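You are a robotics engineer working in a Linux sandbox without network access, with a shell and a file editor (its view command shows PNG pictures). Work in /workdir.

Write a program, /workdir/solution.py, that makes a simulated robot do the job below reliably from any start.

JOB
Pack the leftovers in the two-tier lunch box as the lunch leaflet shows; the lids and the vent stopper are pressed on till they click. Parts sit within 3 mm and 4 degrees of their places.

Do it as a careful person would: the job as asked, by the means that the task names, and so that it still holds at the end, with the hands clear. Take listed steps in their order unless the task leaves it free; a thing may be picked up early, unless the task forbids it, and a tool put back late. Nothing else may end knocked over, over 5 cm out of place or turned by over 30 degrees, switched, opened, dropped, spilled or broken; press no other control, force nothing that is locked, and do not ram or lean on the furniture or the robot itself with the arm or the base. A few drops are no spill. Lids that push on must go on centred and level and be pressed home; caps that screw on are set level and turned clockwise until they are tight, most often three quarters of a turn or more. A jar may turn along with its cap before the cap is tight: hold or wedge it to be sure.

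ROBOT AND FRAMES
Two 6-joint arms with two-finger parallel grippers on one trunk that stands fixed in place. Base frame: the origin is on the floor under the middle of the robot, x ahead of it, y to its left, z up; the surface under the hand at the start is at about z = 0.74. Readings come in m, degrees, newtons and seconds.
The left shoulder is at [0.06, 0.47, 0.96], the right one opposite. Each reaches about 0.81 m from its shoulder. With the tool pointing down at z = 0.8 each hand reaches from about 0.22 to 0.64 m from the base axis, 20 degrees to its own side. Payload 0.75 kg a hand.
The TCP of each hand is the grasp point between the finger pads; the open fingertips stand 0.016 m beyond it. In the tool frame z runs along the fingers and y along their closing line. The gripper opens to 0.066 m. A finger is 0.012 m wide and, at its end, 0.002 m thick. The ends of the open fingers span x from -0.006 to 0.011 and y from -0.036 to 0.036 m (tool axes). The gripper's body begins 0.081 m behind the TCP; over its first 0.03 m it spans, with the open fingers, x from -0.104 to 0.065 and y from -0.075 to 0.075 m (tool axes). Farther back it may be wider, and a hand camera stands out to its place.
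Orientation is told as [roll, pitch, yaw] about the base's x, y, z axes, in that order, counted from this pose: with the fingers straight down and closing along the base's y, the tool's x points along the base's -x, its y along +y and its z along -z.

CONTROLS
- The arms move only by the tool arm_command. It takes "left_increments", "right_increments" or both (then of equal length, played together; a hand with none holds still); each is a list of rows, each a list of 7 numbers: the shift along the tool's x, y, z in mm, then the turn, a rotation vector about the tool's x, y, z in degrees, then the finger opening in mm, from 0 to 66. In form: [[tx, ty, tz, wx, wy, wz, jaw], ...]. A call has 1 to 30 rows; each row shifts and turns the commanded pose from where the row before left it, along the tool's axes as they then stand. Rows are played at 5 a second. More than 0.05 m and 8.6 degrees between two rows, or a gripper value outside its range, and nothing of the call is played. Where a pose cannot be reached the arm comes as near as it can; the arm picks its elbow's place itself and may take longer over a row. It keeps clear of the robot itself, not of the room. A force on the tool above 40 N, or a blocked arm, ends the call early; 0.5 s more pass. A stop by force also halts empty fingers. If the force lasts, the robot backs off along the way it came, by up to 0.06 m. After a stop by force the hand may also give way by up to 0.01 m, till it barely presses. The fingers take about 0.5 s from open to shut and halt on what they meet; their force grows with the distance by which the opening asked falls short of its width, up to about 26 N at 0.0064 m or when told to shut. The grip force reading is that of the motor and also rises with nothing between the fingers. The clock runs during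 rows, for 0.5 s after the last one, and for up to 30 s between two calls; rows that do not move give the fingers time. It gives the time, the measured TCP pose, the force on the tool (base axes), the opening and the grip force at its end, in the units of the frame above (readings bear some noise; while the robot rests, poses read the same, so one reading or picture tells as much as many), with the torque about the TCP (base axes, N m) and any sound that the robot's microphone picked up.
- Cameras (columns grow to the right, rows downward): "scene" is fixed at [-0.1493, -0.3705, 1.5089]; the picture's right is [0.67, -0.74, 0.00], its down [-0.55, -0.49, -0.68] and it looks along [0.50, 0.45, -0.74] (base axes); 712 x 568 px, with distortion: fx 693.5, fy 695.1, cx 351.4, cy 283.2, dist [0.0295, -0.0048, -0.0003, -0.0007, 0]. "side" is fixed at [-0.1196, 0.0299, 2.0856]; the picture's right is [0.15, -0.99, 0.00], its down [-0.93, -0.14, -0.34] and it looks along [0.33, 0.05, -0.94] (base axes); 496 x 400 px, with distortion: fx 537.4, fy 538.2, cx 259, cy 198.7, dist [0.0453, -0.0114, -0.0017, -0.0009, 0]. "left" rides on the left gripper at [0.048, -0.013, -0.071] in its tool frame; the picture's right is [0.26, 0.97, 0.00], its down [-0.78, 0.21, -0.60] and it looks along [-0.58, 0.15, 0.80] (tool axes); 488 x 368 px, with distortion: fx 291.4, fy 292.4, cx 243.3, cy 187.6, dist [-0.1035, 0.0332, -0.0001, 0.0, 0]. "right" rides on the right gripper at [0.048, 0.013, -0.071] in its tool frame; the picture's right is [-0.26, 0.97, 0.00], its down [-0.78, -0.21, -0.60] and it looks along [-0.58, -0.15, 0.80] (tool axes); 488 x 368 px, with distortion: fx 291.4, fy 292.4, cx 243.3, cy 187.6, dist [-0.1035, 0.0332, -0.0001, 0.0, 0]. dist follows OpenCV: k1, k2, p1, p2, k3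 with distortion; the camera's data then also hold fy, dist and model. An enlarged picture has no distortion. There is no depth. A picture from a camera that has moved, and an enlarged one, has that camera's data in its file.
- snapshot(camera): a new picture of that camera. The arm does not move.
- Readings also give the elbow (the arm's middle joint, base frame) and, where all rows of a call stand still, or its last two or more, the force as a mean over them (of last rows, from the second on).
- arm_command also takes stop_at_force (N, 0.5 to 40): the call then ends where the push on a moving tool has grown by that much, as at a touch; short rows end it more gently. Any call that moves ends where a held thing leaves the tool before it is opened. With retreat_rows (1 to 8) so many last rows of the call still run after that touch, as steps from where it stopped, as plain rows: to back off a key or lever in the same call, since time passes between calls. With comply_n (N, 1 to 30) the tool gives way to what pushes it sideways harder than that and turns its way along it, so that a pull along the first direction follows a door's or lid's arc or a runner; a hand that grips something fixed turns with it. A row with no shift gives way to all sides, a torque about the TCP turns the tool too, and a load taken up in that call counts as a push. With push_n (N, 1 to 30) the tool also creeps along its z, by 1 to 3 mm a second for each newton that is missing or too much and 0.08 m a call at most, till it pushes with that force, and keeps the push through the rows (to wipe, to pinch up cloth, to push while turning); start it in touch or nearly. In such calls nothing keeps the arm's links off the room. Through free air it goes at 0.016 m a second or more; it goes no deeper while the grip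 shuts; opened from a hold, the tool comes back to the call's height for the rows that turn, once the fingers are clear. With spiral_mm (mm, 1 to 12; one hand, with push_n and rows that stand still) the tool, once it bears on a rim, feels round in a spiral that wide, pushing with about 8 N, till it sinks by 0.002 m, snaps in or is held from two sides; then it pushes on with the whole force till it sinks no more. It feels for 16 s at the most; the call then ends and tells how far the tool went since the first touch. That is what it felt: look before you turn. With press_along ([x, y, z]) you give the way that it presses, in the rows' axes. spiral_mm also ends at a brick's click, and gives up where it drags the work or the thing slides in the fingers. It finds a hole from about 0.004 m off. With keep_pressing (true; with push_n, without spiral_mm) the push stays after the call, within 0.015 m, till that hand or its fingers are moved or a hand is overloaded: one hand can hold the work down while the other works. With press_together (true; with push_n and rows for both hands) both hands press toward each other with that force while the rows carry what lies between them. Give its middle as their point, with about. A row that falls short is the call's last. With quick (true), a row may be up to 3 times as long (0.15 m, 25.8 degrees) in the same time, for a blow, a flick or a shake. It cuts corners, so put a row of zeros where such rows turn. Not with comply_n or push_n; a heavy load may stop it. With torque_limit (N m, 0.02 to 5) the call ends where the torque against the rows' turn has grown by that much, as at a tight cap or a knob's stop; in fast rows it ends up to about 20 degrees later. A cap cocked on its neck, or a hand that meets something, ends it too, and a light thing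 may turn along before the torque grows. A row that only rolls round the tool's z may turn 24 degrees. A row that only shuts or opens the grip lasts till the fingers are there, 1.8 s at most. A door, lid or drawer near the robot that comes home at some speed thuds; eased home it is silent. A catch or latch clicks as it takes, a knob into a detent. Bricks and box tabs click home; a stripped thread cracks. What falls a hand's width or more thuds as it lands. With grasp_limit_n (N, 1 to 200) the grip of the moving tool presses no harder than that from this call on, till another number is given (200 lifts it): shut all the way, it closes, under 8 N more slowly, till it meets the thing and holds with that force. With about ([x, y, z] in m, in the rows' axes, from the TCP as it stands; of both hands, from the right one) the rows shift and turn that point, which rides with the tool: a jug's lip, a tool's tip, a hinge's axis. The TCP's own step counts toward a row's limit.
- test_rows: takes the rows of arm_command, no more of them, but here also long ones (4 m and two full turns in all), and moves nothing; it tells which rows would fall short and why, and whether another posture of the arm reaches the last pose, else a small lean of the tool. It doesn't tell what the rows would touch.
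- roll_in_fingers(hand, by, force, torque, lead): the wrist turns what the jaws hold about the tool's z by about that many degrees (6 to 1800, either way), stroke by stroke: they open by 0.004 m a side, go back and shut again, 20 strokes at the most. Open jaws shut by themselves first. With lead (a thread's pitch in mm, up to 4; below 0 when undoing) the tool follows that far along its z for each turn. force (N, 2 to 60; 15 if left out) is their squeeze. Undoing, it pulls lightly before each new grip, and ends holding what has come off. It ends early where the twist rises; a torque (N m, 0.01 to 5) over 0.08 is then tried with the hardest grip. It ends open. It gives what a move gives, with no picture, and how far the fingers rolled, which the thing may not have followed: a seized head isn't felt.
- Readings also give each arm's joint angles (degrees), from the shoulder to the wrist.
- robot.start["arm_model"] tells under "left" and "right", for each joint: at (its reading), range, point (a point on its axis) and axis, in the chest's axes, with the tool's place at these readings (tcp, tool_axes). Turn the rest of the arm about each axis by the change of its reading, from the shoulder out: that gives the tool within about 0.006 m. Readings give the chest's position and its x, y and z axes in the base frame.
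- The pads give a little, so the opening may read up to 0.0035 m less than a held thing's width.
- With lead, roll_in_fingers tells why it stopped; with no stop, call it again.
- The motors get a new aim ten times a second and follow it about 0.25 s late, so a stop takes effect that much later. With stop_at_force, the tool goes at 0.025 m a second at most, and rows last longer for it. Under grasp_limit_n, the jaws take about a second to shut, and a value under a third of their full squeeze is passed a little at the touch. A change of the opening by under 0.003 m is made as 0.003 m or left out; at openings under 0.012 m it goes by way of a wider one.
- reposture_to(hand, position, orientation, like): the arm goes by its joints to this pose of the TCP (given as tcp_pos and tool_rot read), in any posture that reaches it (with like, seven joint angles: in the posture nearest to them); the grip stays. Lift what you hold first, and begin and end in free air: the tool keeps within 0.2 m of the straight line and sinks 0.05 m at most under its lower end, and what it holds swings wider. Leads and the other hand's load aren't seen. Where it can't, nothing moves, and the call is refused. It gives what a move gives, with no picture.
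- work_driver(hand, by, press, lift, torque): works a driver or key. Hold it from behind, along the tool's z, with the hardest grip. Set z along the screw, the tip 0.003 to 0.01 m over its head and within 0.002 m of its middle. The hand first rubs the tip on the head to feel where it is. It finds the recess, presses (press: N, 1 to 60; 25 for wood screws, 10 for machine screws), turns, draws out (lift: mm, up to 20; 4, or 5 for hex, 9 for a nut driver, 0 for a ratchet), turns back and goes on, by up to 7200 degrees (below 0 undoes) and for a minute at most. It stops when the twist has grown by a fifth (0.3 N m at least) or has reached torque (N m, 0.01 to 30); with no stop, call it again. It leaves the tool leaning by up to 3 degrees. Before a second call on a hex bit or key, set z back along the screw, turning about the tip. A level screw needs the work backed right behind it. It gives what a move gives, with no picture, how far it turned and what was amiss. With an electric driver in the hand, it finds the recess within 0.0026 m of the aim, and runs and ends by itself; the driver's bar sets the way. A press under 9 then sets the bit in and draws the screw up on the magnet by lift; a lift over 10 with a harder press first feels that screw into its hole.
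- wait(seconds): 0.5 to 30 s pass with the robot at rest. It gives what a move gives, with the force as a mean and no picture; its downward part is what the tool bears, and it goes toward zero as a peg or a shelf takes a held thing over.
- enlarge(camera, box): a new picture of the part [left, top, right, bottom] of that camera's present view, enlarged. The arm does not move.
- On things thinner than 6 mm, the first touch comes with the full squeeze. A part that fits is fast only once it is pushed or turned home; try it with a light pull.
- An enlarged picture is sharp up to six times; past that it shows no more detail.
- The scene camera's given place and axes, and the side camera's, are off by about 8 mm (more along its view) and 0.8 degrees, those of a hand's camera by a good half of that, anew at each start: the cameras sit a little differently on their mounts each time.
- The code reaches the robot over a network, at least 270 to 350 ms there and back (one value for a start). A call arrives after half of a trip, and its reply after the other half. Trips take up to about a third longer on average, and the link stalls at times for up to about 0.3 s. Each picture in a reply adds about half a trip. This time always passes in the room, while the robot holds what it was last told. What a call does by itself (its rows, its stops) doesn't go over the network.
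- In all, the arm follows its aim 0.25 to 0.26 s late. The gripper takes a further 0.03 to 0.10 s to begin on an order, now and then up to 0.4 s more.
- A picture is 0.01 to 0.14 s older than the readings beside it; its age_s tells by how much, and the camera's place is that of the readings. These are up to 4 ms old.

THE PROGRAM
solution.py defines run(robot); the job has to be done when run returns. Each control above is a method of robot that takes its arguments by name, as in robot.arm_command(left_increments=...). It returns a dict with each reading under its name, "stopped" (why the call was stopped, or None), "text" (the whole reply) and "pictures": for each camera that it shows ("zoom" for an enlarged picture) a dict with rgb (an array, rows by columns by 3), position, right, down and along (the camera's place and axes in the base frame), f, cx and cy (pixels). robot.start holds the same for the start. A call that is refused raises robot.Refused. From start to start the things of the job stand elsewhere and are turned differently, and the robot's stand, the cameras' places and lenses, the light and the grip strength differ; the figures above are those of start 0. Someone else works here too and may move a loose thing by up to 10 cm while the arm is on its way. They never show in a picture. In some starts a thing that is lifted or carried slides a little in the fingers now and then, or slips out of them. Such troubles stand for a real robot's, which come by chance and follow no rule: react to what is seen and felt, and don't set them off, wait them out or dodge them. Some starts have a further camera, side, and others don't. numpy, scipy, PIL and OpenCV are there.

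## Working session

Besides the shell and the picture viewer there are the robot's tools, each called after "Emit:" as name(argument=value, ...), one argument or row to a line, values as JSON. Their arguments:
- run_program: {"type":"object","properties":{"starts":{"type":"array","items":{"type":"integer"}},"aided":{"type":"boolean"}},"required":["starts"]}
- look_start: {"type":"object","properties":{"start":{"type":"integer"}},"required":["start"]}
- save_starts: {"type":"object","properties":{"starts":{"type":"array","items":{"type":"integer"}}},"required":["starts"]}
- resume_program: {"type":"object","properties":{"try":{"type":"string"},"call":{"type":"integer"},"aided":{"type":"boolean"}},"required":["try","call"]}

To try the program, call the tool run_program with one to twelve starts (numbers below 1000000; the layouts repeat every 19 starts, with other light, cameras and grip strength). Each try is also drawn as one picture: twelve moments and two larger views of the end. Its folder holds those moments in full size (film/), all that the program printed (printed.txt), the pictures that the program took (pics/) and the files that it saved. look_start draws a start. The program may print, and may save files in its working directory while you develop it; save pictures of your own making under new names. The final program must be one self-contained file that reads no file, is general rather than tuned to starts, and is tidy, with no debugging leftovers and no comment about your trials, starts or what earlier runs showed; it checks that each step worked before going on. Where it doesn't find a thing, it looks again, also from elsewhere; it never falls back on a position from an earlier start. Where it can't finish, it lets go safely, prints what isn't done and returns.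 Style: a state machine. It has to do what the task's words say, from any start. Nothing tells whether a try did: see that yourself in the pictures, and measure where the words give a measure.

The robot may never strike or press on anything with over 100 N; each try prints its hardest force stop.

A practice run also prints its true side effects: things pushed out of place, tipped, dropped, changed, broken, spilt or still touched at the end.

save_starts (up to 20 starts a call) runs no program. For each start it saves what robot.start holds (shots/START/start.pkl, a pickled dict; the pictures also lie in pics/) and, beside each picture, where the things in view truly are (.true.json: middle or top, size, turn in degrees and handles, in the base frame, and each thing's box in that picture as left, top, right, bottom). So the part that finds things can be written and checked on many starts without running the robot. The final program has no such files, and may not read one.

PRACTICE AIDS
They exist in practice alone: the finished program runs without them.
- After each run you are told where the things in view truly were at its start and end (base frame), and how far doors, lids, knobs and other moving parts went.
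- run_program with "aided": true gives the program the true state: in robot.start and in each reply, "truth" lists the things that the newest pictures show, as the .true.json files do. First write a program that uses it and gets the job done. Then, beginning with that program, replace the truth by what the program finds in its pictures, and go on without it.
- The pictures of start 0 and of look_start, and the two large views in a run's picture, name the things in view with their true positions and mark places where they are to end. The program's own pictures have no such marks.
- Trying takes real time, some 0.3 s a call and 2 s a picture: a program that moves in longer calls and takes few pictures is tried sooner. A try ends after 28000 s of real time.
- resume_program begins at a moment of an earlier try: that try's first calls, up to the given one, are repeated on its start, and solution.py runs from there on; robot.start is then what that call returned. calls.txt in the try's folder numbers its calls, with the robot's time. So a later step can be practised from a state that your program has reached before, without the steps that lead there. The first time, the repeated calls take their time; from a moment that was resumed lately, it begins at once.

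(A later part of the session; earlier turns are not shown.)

```bash
cd /workdir; cat src/10_geometry.py src/20_arm.py
```

```text
"""Packs the two-tier lunch box in the order of the lunch leaflet."""
from contextlib import contextmanager, suppress
from functools import cached_property, lru_cache
from itertools import product

import cv2
import numpy as np
from scipy import ndimage
from scipy.spatial.transform import Rotation

MM = 0.001
DEG = np.pi / 180
TABLE_Z = 0.74
UP = np.array([0.0, 0.0, 1.0])
TOOL_DOWN = np.diag([-1.0, 1.0, -1.0])


# ---------------------------------------------------------------- geometry

def turn(rotvec):
    return cv2.Rodrigues(np.asarray(rotvec, float))[0]


def rotvec_of(rotation):
    return Rotation.from_matrix(rotation).as_rotvec()


def pose(position=(0, 0, 0), rotation=None):
    out = np.eye(4)
    out[:3, 3] = position
    if rotation is not None:
        out[:3, :3] = rotation
    return out


def flat_pose(x, y, z, yaw=0.0):
    return pose((x, y, z), turn(UP * yaw))


def small_pose(twist):
    return pose(twist[:3], turn(twist[3:6]))


def inverse(a):
    return pose(-a[:3, :3].T @ a[:3, 3], a[:3, :3].T)


def apply(a, points):
    return np.asarray(points) @ a[:3, :3].T + a[:3, 3]


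def shifted(a, offset):
    return pose(a[:3, 3] + offset, a[:3, :3])


def raised(a, height):
    return shifted(a, UP * height)


def blend(a, b, share):
    spin = rotvec_of(b[:3, :3] @ a[:3, :3].T)
    return pose(a[:3, 3] + share * (b[:3, 3] - a[:3, 3]), turn(spin * share) @ a[:3, :3])


def difference(a, b):
    """Shift and turn, in base axes, that lead from pose a to pose b."""
    return np.r_[b[:3, 3] - a[:3, 3], rotvec_of(b[:3, :3] @ a[:3, :3].T)]


def yaw_of(a):
    return np.arctan2(a[1, 0], a[0, 0])


def tilt_of(a):
    return np.arccos(min(1.0, abs(a[2, 2])))


def wrap(angle, period=2 * np.pi):
    return (angle + period / 2) % period - period / 2


def nearest_rotation(matrix):
    u, _, vt = np.linalg.svd(matrix)
    return u @ vt


def norm(vector):
    return float(np.linalg.norm(vector))


def tool_rotation(yaw=0.0, pitch=0.0, roll=0.0):
    """Fingers down, leaned by roll and pitch, then turned about the vertical."""
    return Rotation.from_euler("xyz", [roll, pitch, yaw]).as_matrix() @ TOOL_DOWN


def angles_of(rotation):
    return Rotation.from_matrix(rotation @ TOOL_DOWN).as_euler("xyz", degrees=True)


# ---------------------------------------------------------------- arms

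WIDE_OPEN = 66 * MM


class Interrupted(Exception):
    """A move of an arm ended early or fell short, so that its commanded pose is no longer known."""

    def __init__(self, arm):
        super().__init__()
        self.arm = arm


class OutOfReach(Exception):
    """The arm cannot follow a line."""


class Arm:
    """One arm: its kinematics, the errors of its readings and the play of its joints.

    Poses are true poses in the base frame, that is, corrected by the calibration.
    """

    JOINTS = [0, 1, 3, 4, 5, 6]
    LINK_MASSES = (0.8, 0.3, 0.4, 0.15, 0.6)
    LEVERS = np.array([0.5, 0.5, 0.35, 0.2, 0.2, 0.06])
    # A joint rests at its command less the sag, give or take the play. Both grow with its load (per N m).
    SAG = np.radians([[0.0, -1.39, -0.34, 0.0, 0.0, 0.0], [0.0, -0.175, -0.11, -0.5, -0.5, 0.0]])
    PLAY = np.radians([[0.12, 1.12, 0.46, 0.16, 0.27, 0.16], [0.0, 0.095, 0.06, 0.0, 0.0, 0.0]])
    STIFFNESS = np.array([3.0, 3.1, 6.5, 1.2, 1.5, 1.0]) / DEG  # N m per radian by which a joint is led
    WRIST, SPAN = 0.2, 0.597  # from the wrist to the TCP, and from the shoulder to the wrist at most
    # Spread of the calibration: joint zeros, sag per N m, camera shift, camera turn.
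    ERROR_SPREAD = np.r_[[2.5 * DEG] * 6, 0.15 * DEG, 0.2 * DEG, 1.0 * DEG, 1.0 * DEG,
                         3 * MM, 3 * MM, 8 * MM, [0.5 * DEG] * 3]
    LOCAL_SPREAD = np.r_[0.2, 0.2, 0.25, 0.35, 0.35, 0.35, np.zeros(10)] * DEG

    def __init__(self, robot, side):
        self.robot, self.side = robot, side
        start = robot.start
        model = start["arm_model"][side]
        chest = np.array(start["chest position"])
        self.zero = np.radians(model["at"])[self.JOINTS]
        self.limits = np.radians(model["range"])[self.JOINTS]
        self.limits[4, 0] = 5 * DEG  # the wrist is not to flip
        self.points = np.array(model["point"])[self.JOINTS] + chest
        axes = np.array(model["axis"])[self.JOINTS]
        self.axes = axes / np.linalg.norm(axes, axis=1)[:, None]
        self.home = pose(np.array(model["tcp"]) + chest, nearest_rotation(np.array(model["tool_axes"]).T))
        self.shoulder = self.points[1]
        self.error, self.expected, self.spread = np.zeros(16), np.zeros(16), self.ERROR_SPREAD.copy()
        # What each joint has lately needed beyond its usual lead, moving down (row 0) and up (row 1).
        self.trim = np.zeros((2, 6))
        self.jaw, self.clicked = WIDE_OPEN, False
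        self.balance = np.ones(3, np.float32)
        self.take(start)
        self.mount = inverse(self.read) @ camera_pose(start["pictures"][side])
        self.command = self.read
        self.outward = np.sign(self.shoulder[1])
        self.surveyed = self.error
        self.load, self.held = None, None  # the thing in the fingers, and its pose in the tool frame

    # -- kinematics

    def chain(self, q):
        """Tool pose, and a point and the direction of each joint's axis."""
        frame = np.eye(4)
        points, axes = np.empty((6, 3)), np.empty((6, 3))
        for i in range(6):
            points[i] = apply(frame, self.points[i])
            axes[i] = frame[:3, :3] @ self.axes[i]
            spin = turn(self.axes[i] * (q[i] - self.zero[i]))
            frame = frame @ pose(self.points[i] - spin @ self.points[i], spin)
        return frame @ self.home, points, axes

    def jacobian(self, q):
        tool, points, axes = self.chain(q)
        return tool, np.vstack([np.cross(axes, tool[:3, 3] - points).T, axes.T])

    def solve(self, target, seed):
        """Joint angles near seed for a tool pose, or None where there are none."""
        q = np.array(seed, float)
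        for _ in range(40):
            tool, jacobian = self.jacobian(q)
            miss = difference(tool, target)
            if np.abs(miss).max() < 1e-6:
                return q
            step = np.linalg.solve(jacobian.T @ jacobian + 1e-7 * np.eye(6), jacobian.T @ miss)
            q += step * min(1.0, 0.4 / np.abs(step).max())
        return None

    def gravity(self, q):
        """Torque of the arm's weight on the shoulder, elbow, forearm and wrist."""
        tool, points, axes = self.chain(q)
        centres = np.vstack([(points[1:5] + points[2:6]) / 2, apply(tool, (-0.01, 0, -0.11))])
        weights = -9.81 * np.outer(self.LINK_MASSES, UP)
        torque = [np.cross(centres[j - 1:] - points[j], weights[j - 1:]).sum(0) @ axes[j] for j in range(1, 5)]
        return np.array(torque) - (7.0, 3.3, 0.0, 0.0)

    @staticmethod
    def joint_error(error, gravity):
        return error[:6] + np.r_[0.0, error[6:10] * gravity, 0.0]

    def true_tool(self, q):
        return self.chain(q + self.joint_error(self.error, self.gravity(q)))[0]

    def true_camera(self, q, gravity, error):
        return self.chain(q + self.joint_error(error, gravity))[0] @ self.mount @ small_pose(error[10:])

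    def camera_levers(self, q, gravity):
        """How the camera shifts and turns with each part of the calibration."""
        camera, points, axes = self.chain(q + self.joint_error(self.error, gravity))
        camera = camera @ self.mount @ small_pose(self.error[10:])
        joints = np.vstack([np.cross(axes, camera[:3, 3] - points).T, axes.T])
        return np.hstack([joints, joints[:, 1:5] * gravity, np.kron(np.eye(2), camera[:3, :3])])

    def joints_for(self, target, seed):
        """Readings at which the tool truly has the pose target."""
        q = self.solve(target, seed)
        if q is None:
            raise OutOfReach()
        return q - self.joint_error(self.error, self.gravity(q))

    def take(self, reply):
        side = self.side
        self.read = pose(reply[side + "_tcp_pos"], tool_rotation(*np.radians(reply[side + "_tool_rot"])[::-1]))
        angles = np.radians(reply[side + "_joint angles"])[self.JOINTS]
        solved = self.solve(self.read, angles)
        self.q = solved if solved is not None and np.abs(solved - angles).max() < 2 * DEG else angles
        self.gap = reply[side + "_finger_gap"]
        self.force = np.array(reply[side + "_ft_force"])
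        self.clicked |= any(sound in str(reply.get("heard")) for sound in ("snap", "click"))

    @property
    def tool(self):
        return self.true_tool(self.q)

    @property
    def holding(self):
        width = self.load.kind.hold.width
        return max(0.3 * width, width - 8 * MM) < self.gap < width + 6 * MM

    @property
    def load_points(self):
        return apply(self.held, self.load.kind.bulk) if self.load else None

    @property
    def overhang(self):
        """The lever by which the load's weight tries to swing it round between the pads."""
        return abs((apply(self.held, self.load.kind.middle) - TIP)[0]) if self.load else 0.0

    # -- moving

    def rows_to(self, commands, jaw):
        """Rows that lead through commanded poses, and the pose in which they end."""
        rows, last = [], self.command
        for command in commands:
            step = inverse(last) @ command
            shift, spin = np.round(step[:3, 3] / MM, 1), np.round(rotvec_of(step[:3, :3]) / DEG, 2)
            rows.append([*shift.tolist(), *spin.tolist(), round(float(np.clip(jaw / MM, 0, 66)), 1)])
            last = last @ pose(shift * MM, turn(spin * DEG))
        return {self.side + "_increments": rows}, last

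    def play(self, commands, **options):
        """Plays a list of commanded poses, one row each."""
        for first in range(0, len(commands), 30):
            rows, self.command = self.rows_to(commands[first:first + 30], self.jaw)
            reply = self.robot.arm_command(**rows, **options)
            self.take(reply)
            if reply["stopped"] or "out of reach" in reply["text"]:
                raise Interrupted(self)

    def aim_for(self, q, sense=np.zeros(6)):
        """Commanded joints that take the arm to q, each joint coming up (1), down (-1) or resting (0)."""
        load = np.r_[0.0, self.gravity(q), 0.0]
        sag, play = self.SAG[0] + self.SAG[1] * load, self.PLAY[0] + self.PLAY[1] * load
        return q + sag + sense * play + np.select([sense < 0, sense > 0], self.trim, self.trim.mean(0))

    def follow(self, path, still=0.15 * MM, **options):
        """Moves through joint readings, leading each joint across its play, and slackens at the end."""
        before, aims = self.q, []
        sense = np.zeros(6)
        for q in path:
            moving = np.abs(q - before) * self.LEVERS > still
            sense = np.where(moving, np.sign(q - before), sense)
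            before = np.where(moving, q, before)
            aims.append(self.aim_for(q, sense))
        aims += [aims[-1], aims[-1], self.aim_for(path[-1])]
        commands, last = [], self.command
        for aim in aims:
            command = self.chain(aim)[0]
            gap = difference(last, command)
            parts = int(max(norm(gap[:3]) / 0.048, norm(gap[3:]) / (8.3 * DEG))) + 1
            commands += [blend(last, command, (i + 1) / parts) for i in range(parts)]
            last = command
        self.play(commands, **options)
        led = np.array([sense < 0, sense > 0])
        self.trim = np.clip(self.trim + 0.4 * led * (path[-1] - self.q), -0.35 * DEG, 0.35 * DEG)

    def within_limits(self, q):
        """Whether joint readings keep off the ends of their ranges, or come no nearer to them than they are now."""
        low, high = (self.limits + np.multiply((3, -3), DEG)).T
        return bool(np.all((q > np.minimum(low, self.q - DEG)) & (q < np.maximum(high, self.q + DEG))))

    def within_reach(self, target):
        """A pose, drawn in toward the shoulder if it lies too far out."""
        wrist = apply(target, -self.WRIST * UP) - self.shoulder
        share = np.sqrt(max(self.SPAN ** 2 - wrist[2] ** 2, 0.01)) / norm(wrist[:2])
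        return shifted(target, min(0.0, share - 1) * wrist * (1, 1, 0))

    def stretch(self, start, target, q, step):
        """Joint readings along a straight line."""
        gap = difference(start, target)
        count = int(max(norm(gap[:3]) / step, norm(gap[3:]) / (7.5 * DEG))) + 1
        path = []
        for share in np.arange(1, count + 1) / count:
            q = self.joints_for(self.within_reach(blend(start, target, share)), q)
            if not self.within_limits(q):
                raise OutOfReach()
            path.append(q)
        return path

    def line(self, targets, step):
        """Joint readings through targets; turns the long way round where the wrist needs it."""
        path, here = [self.q], self.tool
        for target in targets:
            try:
                path += self.stretch(here, target, path[-1], step)
            except OutOfReach:
                middle = blend(here, target, 0.5)
                middle[:3, :3] = turn(UP * np.pi) @ middle[:3, :3]
                path += self.stretch(here, middle, path[-1], step)
                path += self.stretch(middle, target, path[-1], step)
            here = target
        if norm((path[-1] - path[-2]) * self.LEVERS) > 8 * MM:
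            path.insert(-1, 0.25 * path[-2] + 0.75 * path[-1])
        return path[1:]

    def allows(self, path, opening):
        """Whether the robot says that the arm gets to the end of a path."""
        path = path[::-(len(path) // 8 + 1)][::-1]
        rows, _ = self.rows_to([self.chain(self.aim_for(q))[0] for q in path], opening)
        return f"{len(path)} (row" not in self.robot.test_rows(**rows)["text"]

    def move(self, *targets, step=30 * MM, **options):
        self.trim *= 0.6
        self.follow(self.line(targets, step), **options)

    def settle(self, target, tolerance=0.6 * MM, tries=5):
        """Corrects what friction has left of the error; returns the rest of it."""
        goal = self.joints_for(target, self.q)
        for attempt in range(tries + 1):
            miss = difference(self.tool, target)
            size = max(norm(miss[:2]), 0.7 * abs(miss[2]), 0.06 * norm(miss[3:]))
            if size < tolerance * (1 + 0.15 * attempt) or attempt == tries:
                return size
            self.follow([goal], still=0.6 * tolerance)

    def push(self, q, forces):
        """Presses straight down from the posture q with one force after the other, by leading each joint."""
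        lead = -self.jacobian(q)[1][2] / self.STIFFNESS
        self.play([self.chain(self.aim_for(q) + lead * force)[0] for force in forces])

    def reposture(self, target):
        """Moves by the joints; this also makes the commanded pose known again."""
        q = self.joints_for(target, self.q)
        command = self.chain(self.aim_for(q))[0]
        position, angles = np.round(command[:3, 3], 4), np.round(angles_of(command[:3, :3]), 1)
        self.take(self.robot.reposture_to(hand=self.side, position=position.tolist(), orientation=angles.tolist(),
                                          like=np.insert(q / DEG, 2, 0.0).tolist()))
        self.command = pose(position, tool_rotation(*np.radians(angles)[::-1]))

    def regain(self, rise):
        """Goes straight up after a move that was cut short, and takes up the commanded pose again."""
        self.command = self.read
        with suppress(Interrupted):
            self.play([raised(self.read, rise * share) for share in np.arange(1, 7) / 6])
        self.reposture(self.tool)

    def fingers(self, opening, rows=2, **options):
        self.jaw = opening
        self.play([self.command] * rows, **options)


def camera_pose(picture):
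    axes = np.column_stack([picture["right"], picture["down"], picture["along"]])
    return pose(picture["position"], nearest_rotation(axes))
```

```bash
cd /workdir; cat src/30_shapes.py; cat dev/rec.py dev/j.py dev/a1.py build.sh
```

```text
# ---------------------------------------------------------------- shapes (sizes are given in mm)

def rings(*profile, count=32):
    """Points of a round body from (radius, height) pairs."""
    angles = np.arange(count) * 2 * np.pi / count
    return MM * np.vstack([np.c_[r * np.cos(angles), r * np.sin(angles), np.full(count, z)] for r, z in profile])


def block(length, width, bottom, top, corner=0.1):
    """Points of an upright block with rounded corners."""
    arcs = rings((1000, 0), (1000, 0), count=16) @ turn(UP * np.pi / 16).T
    points = arcs * corner + np.sign(arcs) * (length / 2 - corner, width / 2 - corner, 0)
    points[:, 2] = np.repeat((bottom, top), 16)
    return points * MM


def ball(radius, height):
    angles = np.linspace(-80, 80, 13) * DEG
    return rings(*zip(radius * np.cos(angles), height / 2 * (1 + np.sin(angles))))


def lump(contour, *profile):
    """Points of a body from its contour and (scale, height) pairs."""
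    return MM * np.vstack([np.c_[np.multiply(contour, scale), np.full(len(contour), z)] for scale, z in profile])


def basin(length, width, floor, top, wall):
    """Walls and bottom of an open box. The bottom is set low, since fingers may come near it."""
    return [block(length, width, floor - 6, floor - FLOOR_SLACK / MM),
            *(block(wall, width, 0, top) + (side * (length - wall) / 2 * MM, 0, 0) for side in (1, -1)),
            *(block(length, wall, 0, top) + (0, side * (width - wall) / 2 * MM, 0) for side in (1, -1))]


def finger(gap, side, lengths=(0, 38), play=0.0, across=2):
    """Points across the two faces of a finger in the tool frame, at some lengths behind its tip."""
    return MM * np.array([(x, side * (gap / 2 / MM + y), 16 - h) for h in lengths
                          for x in np.linspace(-1.0 - 0.325 * h, np.interp(h, (0, 54, 64), (9.3, 20.4, 30)), across)
                          for y in (0.083 * h - 0.15, min(0.1 + 0.424 * h, 29) + play)])


@lru_cache(maxsize=32)
def hand_points(gap):
    """Points on the hand in the tool frame, and the room that each of them needs."""
    fingers = np.vstack([finger(gap, side, lengths, 1.2, across) for side in (1, -1)
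                         for lengths, across in ((range(0, 20, 2), 2), (range(20, 82, 3), 4))])
    palm = product(np.linspace(-102, 63, 20), np.linspace(-73, 73, 18), (-83,))
    back = product((-102, -20, 63), (-73, 0, 73), (-125,))
    camera = product((53, 60), np.linspace(-24, 24, 7), (-64,))
    body = np.vstack([np.multiply([*palm, *back, *camera], MM), rings((58, -200), count=8)])
    return np.vstack([fingers, body]), np.r_[np.zeros(len(fingers)), np.full(len(body), 6 * MM)]


FLOOR_SLACK = 4 * MM
TIP = np.array([4.0, 0.0, 16.0]) * MM  # midway between the ends of the fingers, in the tool frame
DIRECTIONS = np.vstack([UP, -UP, rings(*((1000 * np.cos(a), 1000 * np.sin(a)) for a in np.arange(-2, 3) * 30 * DEG),
                                       count=16)])
SLIGHT, MODERATE, STEEP = (0, 10, 20), (0, 10, 20, 28), (0, 10, 20, 28, 36, 44)


class Hold:
    """How a kind of thing is gripped: its width, the squeeze in N, and tool poses in the thing's frame."""

    def __init__(self, width, squeeze, centre, depth, pitches, rolls=(0,), yaws=(0,), lowest=2.0, sway=0.0):
        self.width, self.squeeze, self.grips, self.tolls = width * MM, squeeze, [], []
        self.sway = sway * DEG  # how far it may tilt in the fingers, where that can be seen
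        pitches, rolls = (sorted({a * sign for a in angles for sign in (1, -1)}) for angles in (pitches, rolls))
        for angles in product(yaws, pitches, rolls):
            self.add(centre, depth, tool_rotation(*np.radians(angles)), lowest)

    def add(self, centre, depth, rotation, lowest=2.0, toll=0.0):
        """The fingers end depth beyond the centre, but stay lowest above the underside. A weak grip costs a toll."""
        tips = np.vstack([finger(self.width + 6 * MM, side, (0,)) for side in (1, -1)]) - TIP
        spare = centre[2] - lowest + (tips @ rotation[2]).min() / MM
        reach = UP * min(depth, spare / -rotation[2, 2]) * MM
        self.grips.append(pose(np.multiply(centre, MM) + rotation @ (reach - TIP), rotation))
        self.tolls.append(toll)


class Press:
    """How a part is pressed home: the fingertips, gap apart, bear on its top. It stands proud till it clicks."""

    def __init__(self, top, gap, proud):
        self.gap, self.proud, self.grips = gap * MM, proud * MM, []
        for pitch in (4, -4, 12, -12, 20, -20):
            rotation = tool_rotation(0.0, pitch * DEG)
            corner = TIP - (5 * MM * np.sign(rotation[2, 0]), 0, 0)
            self.grips.append(pose(top * MM * UP - rotation @ corner, rotation))


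class Kind:
    """Look and size of one kind of thing. Its frame stands on the middle of its underside."""

    def __init__(self, name, colour, parts, period=None, roughness=0.1, solids=None, floor=None, hold=None,
                 press=None, lying=False, crest=-1, glossy=False):
        self.name, self.colour, self.hold, self.press = name, colour, hold, press
        self.parts = parts if isinstance(parts, list) else [parts]  # convex bodies that show in its colour
        self.points = np.vstack(self.parts)
        self.period = period  # turn after which it looks the same; None if it is round
        self.roughness = roughness * MM  # how far its outline strays from the model
        self.crest = crest * MM  # height from which on its outline stands out from its shadow
        self.glossy = glossy  # its sides lose their colour when they are seen at a slant
        self.floor = floor and floor * MM  # height at which things stand in it
        self.bodies = solids or self.parts  # convex bodies that make it up
        self.solids = [(points.min(0), points.max(0), (points @ DIRECTIONS.T).max(0)) for points in self.bodies]
        self.bulk = np.vstack(self.bodies)
        self.size = np.r_[2 * np.abs(self.bulk[:, :2]).max(0), self.bulk[:, 2].max()]
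        self.middle = UP * self.size[2] / 2
        self.rests = [np.eye(4)]
        if lying:
            self.rests.append(pose((0, self.size[2] / 2, self.size[1] / 2), turn((np.pi / 2, 0, 0))))
        # Moves that leave it looking the same.
        self.twins = [flat_pose(0, 0, 0, yaw) for yaw in np.arange(0, 2 * np.pi - DEG, period or 15 * DEG)]
        if lying and period:
            self.twins += [twin @ pose(2 * self.middle, turn((np.pi, 0, 0))) for twin in self.twins]

    @cached_property
    def footprint(self):
        """Points on and within its outline as seen from above."""
        hull = cv2.convexHull(self.bulk[:, :2].astype(np.float32))
        grid = product(*(np.linspace(-0.499, 0.499, int(size / (18 * MM)) + 2) * size for size in self.size[:2]))
        points = np.array([*hull[:, 0], *(point for point in grid if cv2.pointPolygonTest(hull, point, False) > 0)])
        return np.c_[points, np.zeros(len(points))]


class Thing:
    def __init__(self, kind, where):
        self.kind, self.pose = kind, where
        self.packed = self.inspected = False
        self.elusive = False  # it was missed from close by, but found in its place from farther off

    @property
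    def colour(self):
        return IN_THE_BOX.get(self.kind.colour, self.kind.colour) if self.packed else self.kind.colour

    @property
    def middle(self):
        return apply(self.pose, self.kind.middle)

    @property
    def points(self):
        return apply(self.pose, self.kind.bulk)


# ---------------------------------------------------------------- the things of the job

FIRM, GENTLE = 200, 4
FLANGE = MM * np.array([(x, side * (10 - bevel), z) for bevel, z in ((2, 0), (0, 4.5), (0, 31.5), (2, 36))
                        for x in (57.5, 61.5 - bevel) for side in (1, -1)])
CHICKEN_CONTOUR = [(35.6, 0), (34.2, 7), (27.3, 12.9), (19, 18.3), (6.3, 19.3), (-5.7, 19.4), (-18.3, 18.3),
                   (-27.9, 13.5), (-32.2, 6.7), (-34.2, 0), (-34.2, -7.2), (-30, -14.5), (-19.5, -19.5),
                   (-6.1, -20.8), (6.3, -19.2), (17.4, -16.8), (26.9, -12.8), (34, -7)]
SHEET = MM * np.array([(x, y, z) for x, z in ((0, 4), (148, 261)) for y in (-210, 210)])
SHEET_FOOT = block(195, 420, 0, 3) + (97.5 * MM, 0, 0)

WALL = 2.5
RIM = block(196 - WALL, 130 - WALL, 54, 54, 7 - WALL / 2)  # the middle line of a tier's rim
LOWER_TIER = Kind("lower tier", "teal", block(196, 130, 0, 54, 7), np.pi, 0.3, basin(196, 130, 4, 54, WALL), 4,
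                  crest=53)
UPPER_TIER = Kind("upper tier", "cream", block(196, 130, 6, 54, 7), np.pi, 0.3, basin(196, 130, 10, 54, WALL), 10,
                  Hold(WALL, FIRM, (0, 63.75, 36), 3, SLIGHT, yaws=(0, 180), sway=3), crest=53)
BOX_LID = Kind("lid", "teal", block(196, 130, 9, 12, 2), np.pi, 0.2,
               [block(196, 130, 0, 12), block(70, 22, 12, 30), rings((8.5, 30), (8.5, 36.5))],
               hold=Hold(22, FIRM, (0, 0, 20), 5, SLIGHT, lowest=14.5, sway=2), press=Press(12, 27, 3.5), crest=11)
DIVIDER = Kind("divider", "orange", [block(117, 3, 0.2, 35.8), FLANGE, FLANGE * (-1, 1, 1)], np.pi, 0.3,
               hold=Hold(3, FIRM, (-28, 0, 22), 3, SLIGHT, sway=1), lying=True, glossy=True)
CHICKEN = Kind("chicken piece", "roast", lump(CHICKEN_CONTOUR, (0.75, 0), (1, 7), (1, 14), (0.8, 19), (0.5, 22)),
               2 * np.pi, 0.45, hold=Hold(40, GENTLE, (-2, -0.6, 10.5), 6, SLIGHT, (0, 7, 14, 17), (0, 180)))
SPINACH = Kind("spinach clump", "green", rings((11, 0), (15.3, 4), (17, 9.5), (14.5, 14), (8, 16)), roughness=0.8,
               hold=Hold(33, GENTLE, (0, 0, 8), 5, STEEP, (0, 7), lowest=3))
RICE = Kind("rice ball", "rice", rings((15, 0), (19.8, 6), (20.7, 14), (19.8, 22), (16, 30), (8, 32)), roughness=0.7,
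            hold=Hold(42, GENTLE, (0, 0, 17), 4, STEEP, (0, 7)))
POT = Kind("sauce pot", "sauce", rings((17.8, 25.9), (17.8, 26)), solids=[rings((19, 0), (19, 26))],
           hold=Hold(38, 7, (0, 0, 18), 2, STEEP))
POT_LID = Kind("pot lid", "pink", rings((22.5, 0), (22.5, 11)), hold=Hold(45, 7, (0, 0, 6), 3, MODERATE),
               press=Press(11, 0, 1.2))
SEALED_POT = Kind("closed pot", "pink", rings((22.5, 19), (22.5, 30)), hold=Hold(45, 7, (0, 0, 24.5), 3, STEEP),
                  solids=[*POT.bodies, rings((22.5, 19), (22.5, 30))])
CUP = Kind("fluted cup", "yellow", rings((24.5, 22.9), (24.5, 23)), roughness=0.3,
           solids=[rings((17.5, 0), (24.5, 23))], hold=Hold(49, GENTLE, (0, 0, 21), 6, STEEP))
PLUM = Kind("plum", "purple", ball(15.3, 30), hold=Hold(31, GENTLE, (0, 0, 15), 2, STEEP))
STOPPER = Kind("vent stopper", "orange", [rings((10.5, 7.5), (10.5, 18), (9.5, 19)), rings((3.6, 0), (5, 2), (5, 8))],
               hold=Hold(21, 7, (0, 0, 13), 3, STEEP, lowest=8.5), press=Press(19, 0, 1.3), lying=True)
TRAY = Kind("tray", "plain", block(319, 289, 6, 10, 17), np.pi, 1.0, basin(319, 289, 4, 10, 9), 4)
MAT = Kind("mat", "plain", block(322, 300, 6, 10, 17), np.pi, 1.0, basin(322, 300, 4, 10, 9), 4)
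LEAFLET = Kind("leaflet", "plain", [SHEET, SHEET_FOOT], 2 * np.pi, 1.0, [np.vstack([SHEET, SHEET_FOOT])])
DECK = Kind("deck", "black", block(344, 1200, 0, 833))
COVERS, FIXTURES = (UPPER_TIER, BOX_LID), (TRAY, MAT, LEAFLET, DECK)

# What lies on its side is stood up with the tool leaning one way before and the other way after.
for lean in (38 * DEG, 52 * DEG):
    for side in (1, -1):
        STOPPER.hold.add((0, 0, 13), 3, tool_rotation(0.0, side * lean), 8.5)
        DIVIDER.hold.add((59.4, side * (2.9 + 5.2 * np.cos(lean)), 22), 0, tool_rotation(np.pi / 2, side * lean))

# Close to a wall or to the robot's body, a chicken piece is only just held by fingers that lean farther over.
for angles in product((0, 180), (0, 10, -10), (20, -20)):
    CHICKEN.hold.add((-2, -0.6, 10.5), 6, tool_rotation(*np.radians(angles)), 0.8, toll=4.0)

# A plum in its cup can only be pinched above the rim.
for lean in (0, 8, -8, 16, -16):
    PLUM.hold.add((0, 0, 21.3 + 0.04 * abs(lean)), 0, tool_rotation(0.0, lean * DEG), toll=5.0)
import pickle, time as _time
LIMITS=[2600,4200]
class Recorder:
    def __init__(s,robot):
        s._r=robot; s.start=robot.start; s.Refused=robot.Refused; s.log=[]; s.n=0; s.pics=0; s.truth=robot.start.get('truth'); s.t0=_time.time(); s.series=[]; s.saves=[]
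    def __getattr__(s,name):
        def call(**k):
            if s.n>LIMITS[0] or _time.time()-s.t0>LIMITS[1]: raise SystemError('dev cap')
            try: r=getattr(s._r,name)(**k)
            except s.Refused as e: dbg('  REFUSED',name,e); raise
            s.n+=1; s.pics+=bool(r.get('pictures'))
            if r.get('truth'): s.truth=r['truth']
            s.log.append((name,k,{a:b for a,b in r.items() if a!='pictures'},bool(r.get('pictures'))))
            return r
        return call
    def save(s): pickle.dump((s.start,s.log),open('log.pkl','wb')); pickle.dump(s.series,open('series.pkl','wb')); pickle.dump(s.saves,open('saves.pkl','wb'))
LOGF=open('dev.txt','w')
def dbg(*a):
    print(*a,file=LOGF,flush=True)
np.set_printoptions(precision=2,suppress=True,linewidth=220)
def run(robot):
    robot=Recorder(robot)
    try: exp(robot)
    finally: robot.save()
import os, traceback
os.makedirs('ov',exist_ok=True)
KN={'lower lunch box tier':LOWER_TIER,'upper lunch box tier':UPPER_TIER,'divider':DIVIDER,'leftover chicken piece':CHICKEN,'leftover spinach clump':SPINACH,'rice ball':RICE,'sauce pot':POT,'fluted cup':CUP,'small plum':PLUM}
KINDS={k.name:k for k in [*INVENTORY,DECK,SEALED_POT]}
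def fmt(d): return '(%.1f %.1f %.1f|%.1f %.1f %.1f)'%(*(d[:3]*1e3),*(d[3:]/DEG))
def overlay(v,things,name,scale=1.5):
    im=(v.rgb[:,:,::-1]**.8*255).astype(np.uint8).copy(); scale*=488/im.shape[1]
    im=cv2.resize(im,None,fx=scale,fy=scale,interpolation=cv2.INTER_CUBIC)
    for t in things:
        if t.kind in (DECK,LEAFLET): continue
        for p in outline(v,t,6/scale*1.5)[1]:
            if abs(p).max()<2000: cv2.circle(im,tuple(int(round(x)) for x in ((p+.5)*scale-.5)*8),7,(0,0,255) if t is not v.arm.load else (255,0,0),-1,cv2.LINE_AA,3)
    cv2.putText(im,name,(3,14),0,.5,(0,0,0),3); cv2.putText(im,name,(3,14),0,.5,(255,255,255),1)
    cv2.imwrite('ov/%s.jpg'%name.split()[0],im,[1,88])
def wrapm(cls,name,after,before=None):
    old=getattr(cls,name)
    def new(*a,**k):
        if before: before(*a,**k)
        r=old(*a,**k)
        if after: after(r,*a,**k)
        return r
    new.__name__=name
    setattr(cls,name,new)
J=[None]
def plain(t): return (t.kind.name,t.pose.copy(),t.packed,False,t.inspected)
def arm_data(a): return {k:np.copy(getattr(a,k)) for k in ('error','surveyed','expected','spread','trim','command','jaw','balance','mount','q','gap')}
def before_begin(eyes,arm,doubts,error=None):
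    job=J[0]; T=eyes.scene.things
    job.robot.series.append(dict(state=job.state_name,step=len(STEPS)-len(job.todo),n=job.robot.n,side=arm.side,arm=arm_data(arm),things=[plain(t) for t in T],doubts={T.index(t):d for t,d in doubts.items() if t in T},error=error,
        thing=T.index(job.thing) if job.thing in T else None,box=T.index(job.box) if job.box in T else None,far=job.far_row,load=arm.load and (arm.load.kind.name,arm.held.copy()),looks=[]))
wrapm(Eyes,'begin',None,before_begin)
def after_look(r,eyes,part=WHOLE):
    arm=eyes.arm; v=eyes.views[-1]; n=eyes.robot.n; job=J[0]
    job.robot.series[-1]['looks'].append(dict(n=n,pic=eyes.robot.pics,q=arm.q.copy(),gap=arm.gap,truth=eyes.robot.log[-1][2].get('truth')))
    overlay(v,eyes.scene.in_the_open()+([arm.load] if arm.load else []),'%04d %s %s'%(n,job.state_name,job.thing.kind.name if job.thing else ''))
    d=difference(arm.chain(v.q+arm.joint_error(arm.surveyed,v.load))[0],arm.true_tool(v.q))
    S=[Sighting(v,t,3) for t in eyes.scene.in_the_open() if t.kind not in FIXTURES]; S=[s for s in S if s.visible>10]
    mine=[s for s in S if s.thing is job.thing or s.thing is job.box or s.agreeing()<.5*s.visible]
    dbg('  look',n,'cal',fmt(d),'box',fmt(eyes.beliefs[-1].offset),' '.join('%s:%d/%d'%(s.thing.kind.name[:3],s.agreeing(),s.visible) for s in mine),'+%d'%(len(S)-len(mine)))
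wrapm(Eyes,'look',after_look)
def rel(job,t=None):
    r=inverse(job.box.pose)@(t or job.thing).pose; return '%s yaw %.1f'%(np.round(r[:3,3]*1e3,1),wrap(yaw_of(r),np.pi/2)/DEG if (t or job.thing).kind.period else 0)
LASTFIT=[(0,0)]
_fit=fit
def fit(*a,**k):
    r=_fit(*a,**k); LASTFIT[0]=r; return r
def after_load(r,eyes,view):
    a=view.arm; dbg('  load q%.2f seen%.2f'%LASTFIT[0],fmt(difference(inverse(J[0].leg.grip),a.held)),'gap %.1f'%(a.gap*1e3))
wrapm(Eyes,'fit_load',after_load)
wrapm(Eyes,'misses',lambda r,eyes,t: r and dbg('  MISSES',t.kind.name,'%.2f %.2f'%agreement([Sighting(eyes.views[-1],t,3)]),t.middle*1e3,[u['centre'] for u in eyes.robot.truth or [] if KN.get(u['name']) is t.kind]))
wrapm(Arm,'push',lambda r,arm,q,forces: dbg('  push',arm.robot.n,'%.0f'%forces[-1],fmt(difference(arm.true_tool(q),arm.tool)),'z %.1f'%(arm.tool[2,3]*1e3),'F',arm.force))
wrapm(Arm,'settle',lambda r,arm,target,*a,**k: dbg('  settle',arm.robot.n,fmt(difference(target,arm.tool)),'F',arm.force))
wrapm(Job,'lower',lambda r,job,tool,entry: dbg('  lower' if r else '  JAM',job.robot.n,'entry %.0f'%(entry*1e3),fmt(difference(tool,job.arm.tool)),'F',job.arm.force))
wrapm(Job,'setback',lambda r,job,remedy: dbg('  SETBACK',job.setbacks,job.state_name,job.todo and job.step.kind.name,'->',r.__name__,'call',job.robot.n))
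def after_take(r,arm,reply):
    if reply.get('stopped'): dbg('  STOPPED',reply['stopped'])
    if reply.get('heard'): dbg('  HEARD',arm.robot.n,reply['heard'])
wrapm(Arm,'take',after_take)
def truth_rel(job,t=None):
    tr=job.robot.truth or []; t=t or job.thing
    for b in tr:
        if KN.get(b['name']) in (LOWER_TIER,UPPER_TIER): job.true_box[KN[b['name']]]=b
    b=job.true_box.get(LOWER_TIER if job.box.kind is LOWER_TIER else UPPER_TIER); kind=POT if t.kind is SEALED_POT else t.kind
    c=[u for u in tr if KN.get(u['name']) is kind]
    if not b or not c: return ''
    u=min(c,key=lambda u:norm(np.array(u['centre'])-t.middle)); B=flat_pose(*b['centre'][:2],b['centre'][2]-.027,b['yaw']*DEG)
    if B[:3,0]@job.box.pose[:3,0]<0: B=B@flat_pose(0,0,0,np.pi)
    return 'TRUE %s yaw %.0f tilt %s'%(np.round(apply(inverse(B),[*u['centre'][:2],u['centre'][2]-kind.size[2]/2])*1e3,1),wrap(u['yaw']*DEG-yaw_of(B),np.pi/2)/DEG if kind.period else 0,u['tilt'])
def state_hook(name):
    old=getattr(Job,name)
    def new(job):
        job.state_name=name; c0=_time.process_time()
        if name=='choose':
            T=job.scene.things
            if job.box and not job.setbacks: job.robot.saves.append(dict(n=job.robot.n,step=len(STEPS)-len(job.todo),things=[plain(t) for t in T],missing=[k.name for k in job.scene.missing],arms=[arm_data(a) for a in job.arms],box=T.index(job.box),far=job.far_row))
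        elif name!='audit': dbg('>',name,job.step.kind.name if job.todo else '','call',job.robot.n,'t=%.0f'%(_time.time()-job.robot.t0))
        if name=='tick_off': dbg('  RESULT',job.thing.kind.name,rel(job),truth_rel(job),'corr',job.corrections,'setb',job.setbacks)
        try: nxt=old(job)
        except Exception as e: dbg('  EXC',type(e).__name__,e,[f.name for f in traceback.extract_tb(e.__traceback__) if f.name!='new']); raise
        if name=='audit' and nxt.__name__!='choose': dbg('  AUDIT',job.thing.kind.name,rel(job),truth_rel(job),nxt.__name__)
        if name=='survey': dbg('  missing',[k.name for k in job.scene.missing])
        if name=='plan' and job.leg: l=job.leg; tool=job.destination()@l.grip; dbg('  leg',l.arm.side,'last' if l.last else 'relay','cost %.1f'%l.cost,'pick',angles_of((job.thing.pose@l.twin@l.grip)[:3,:3]),'place',tool[:3,3]*1e3,angles_of(tool[:3,:3]),'open %.0f'%(l.opening*1e3),'cpu %.1f'%(_time.process_time()-c0))
        if name=='grasp': dbg('  gap %.1f'%(job.leg.arm.gap*1e3),job.leg.arm.load and fmt(difference(inverse(job.leg.grip),job.leg.arm.held)))
        if name=='check' and nxt.__name__!='tick_off': dbg('  OFF',job.thing.kind.name,rel(job),truth_rel(job))
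        if name=='check': dbg('  others',*('%s %s %s;'%(t.kind.name[:3],rel(job,t)[:-8],truth_rel(job,t)[5:-12]) for t in job.contents() if norm((inverse(job.box.pose)@t.pose)[:2,3])>.02 and norm(np.abs((inverse(job.box.pose)@t.pose)[:2,3])-(.051,.031))>.002))
        return nxt
    new.__name__=name; setattr(Job,name,new)
for _n in 'survey sweep search find_box claim_box choose plan preview approach grasp carry set_down release press check tick_off audit recover dropped put_back let_go finish report'.split():
    if hasattr(Job,_n): state_hook(_n)
def new_job(robot):
    job=J[0]=Job(robot); job.true_box={}; return job
def exp(robot):
    new_job(robot).run()
#!/bin/bash
cd /workdir; cat src/*.py > w/lib.py
if [ -n "$1" ]; then cat w/lib.py dev/rec.py "$@" > solution.py; else cp w/lib.py solution.py; fi
python3 -m py_compile solution.py
```

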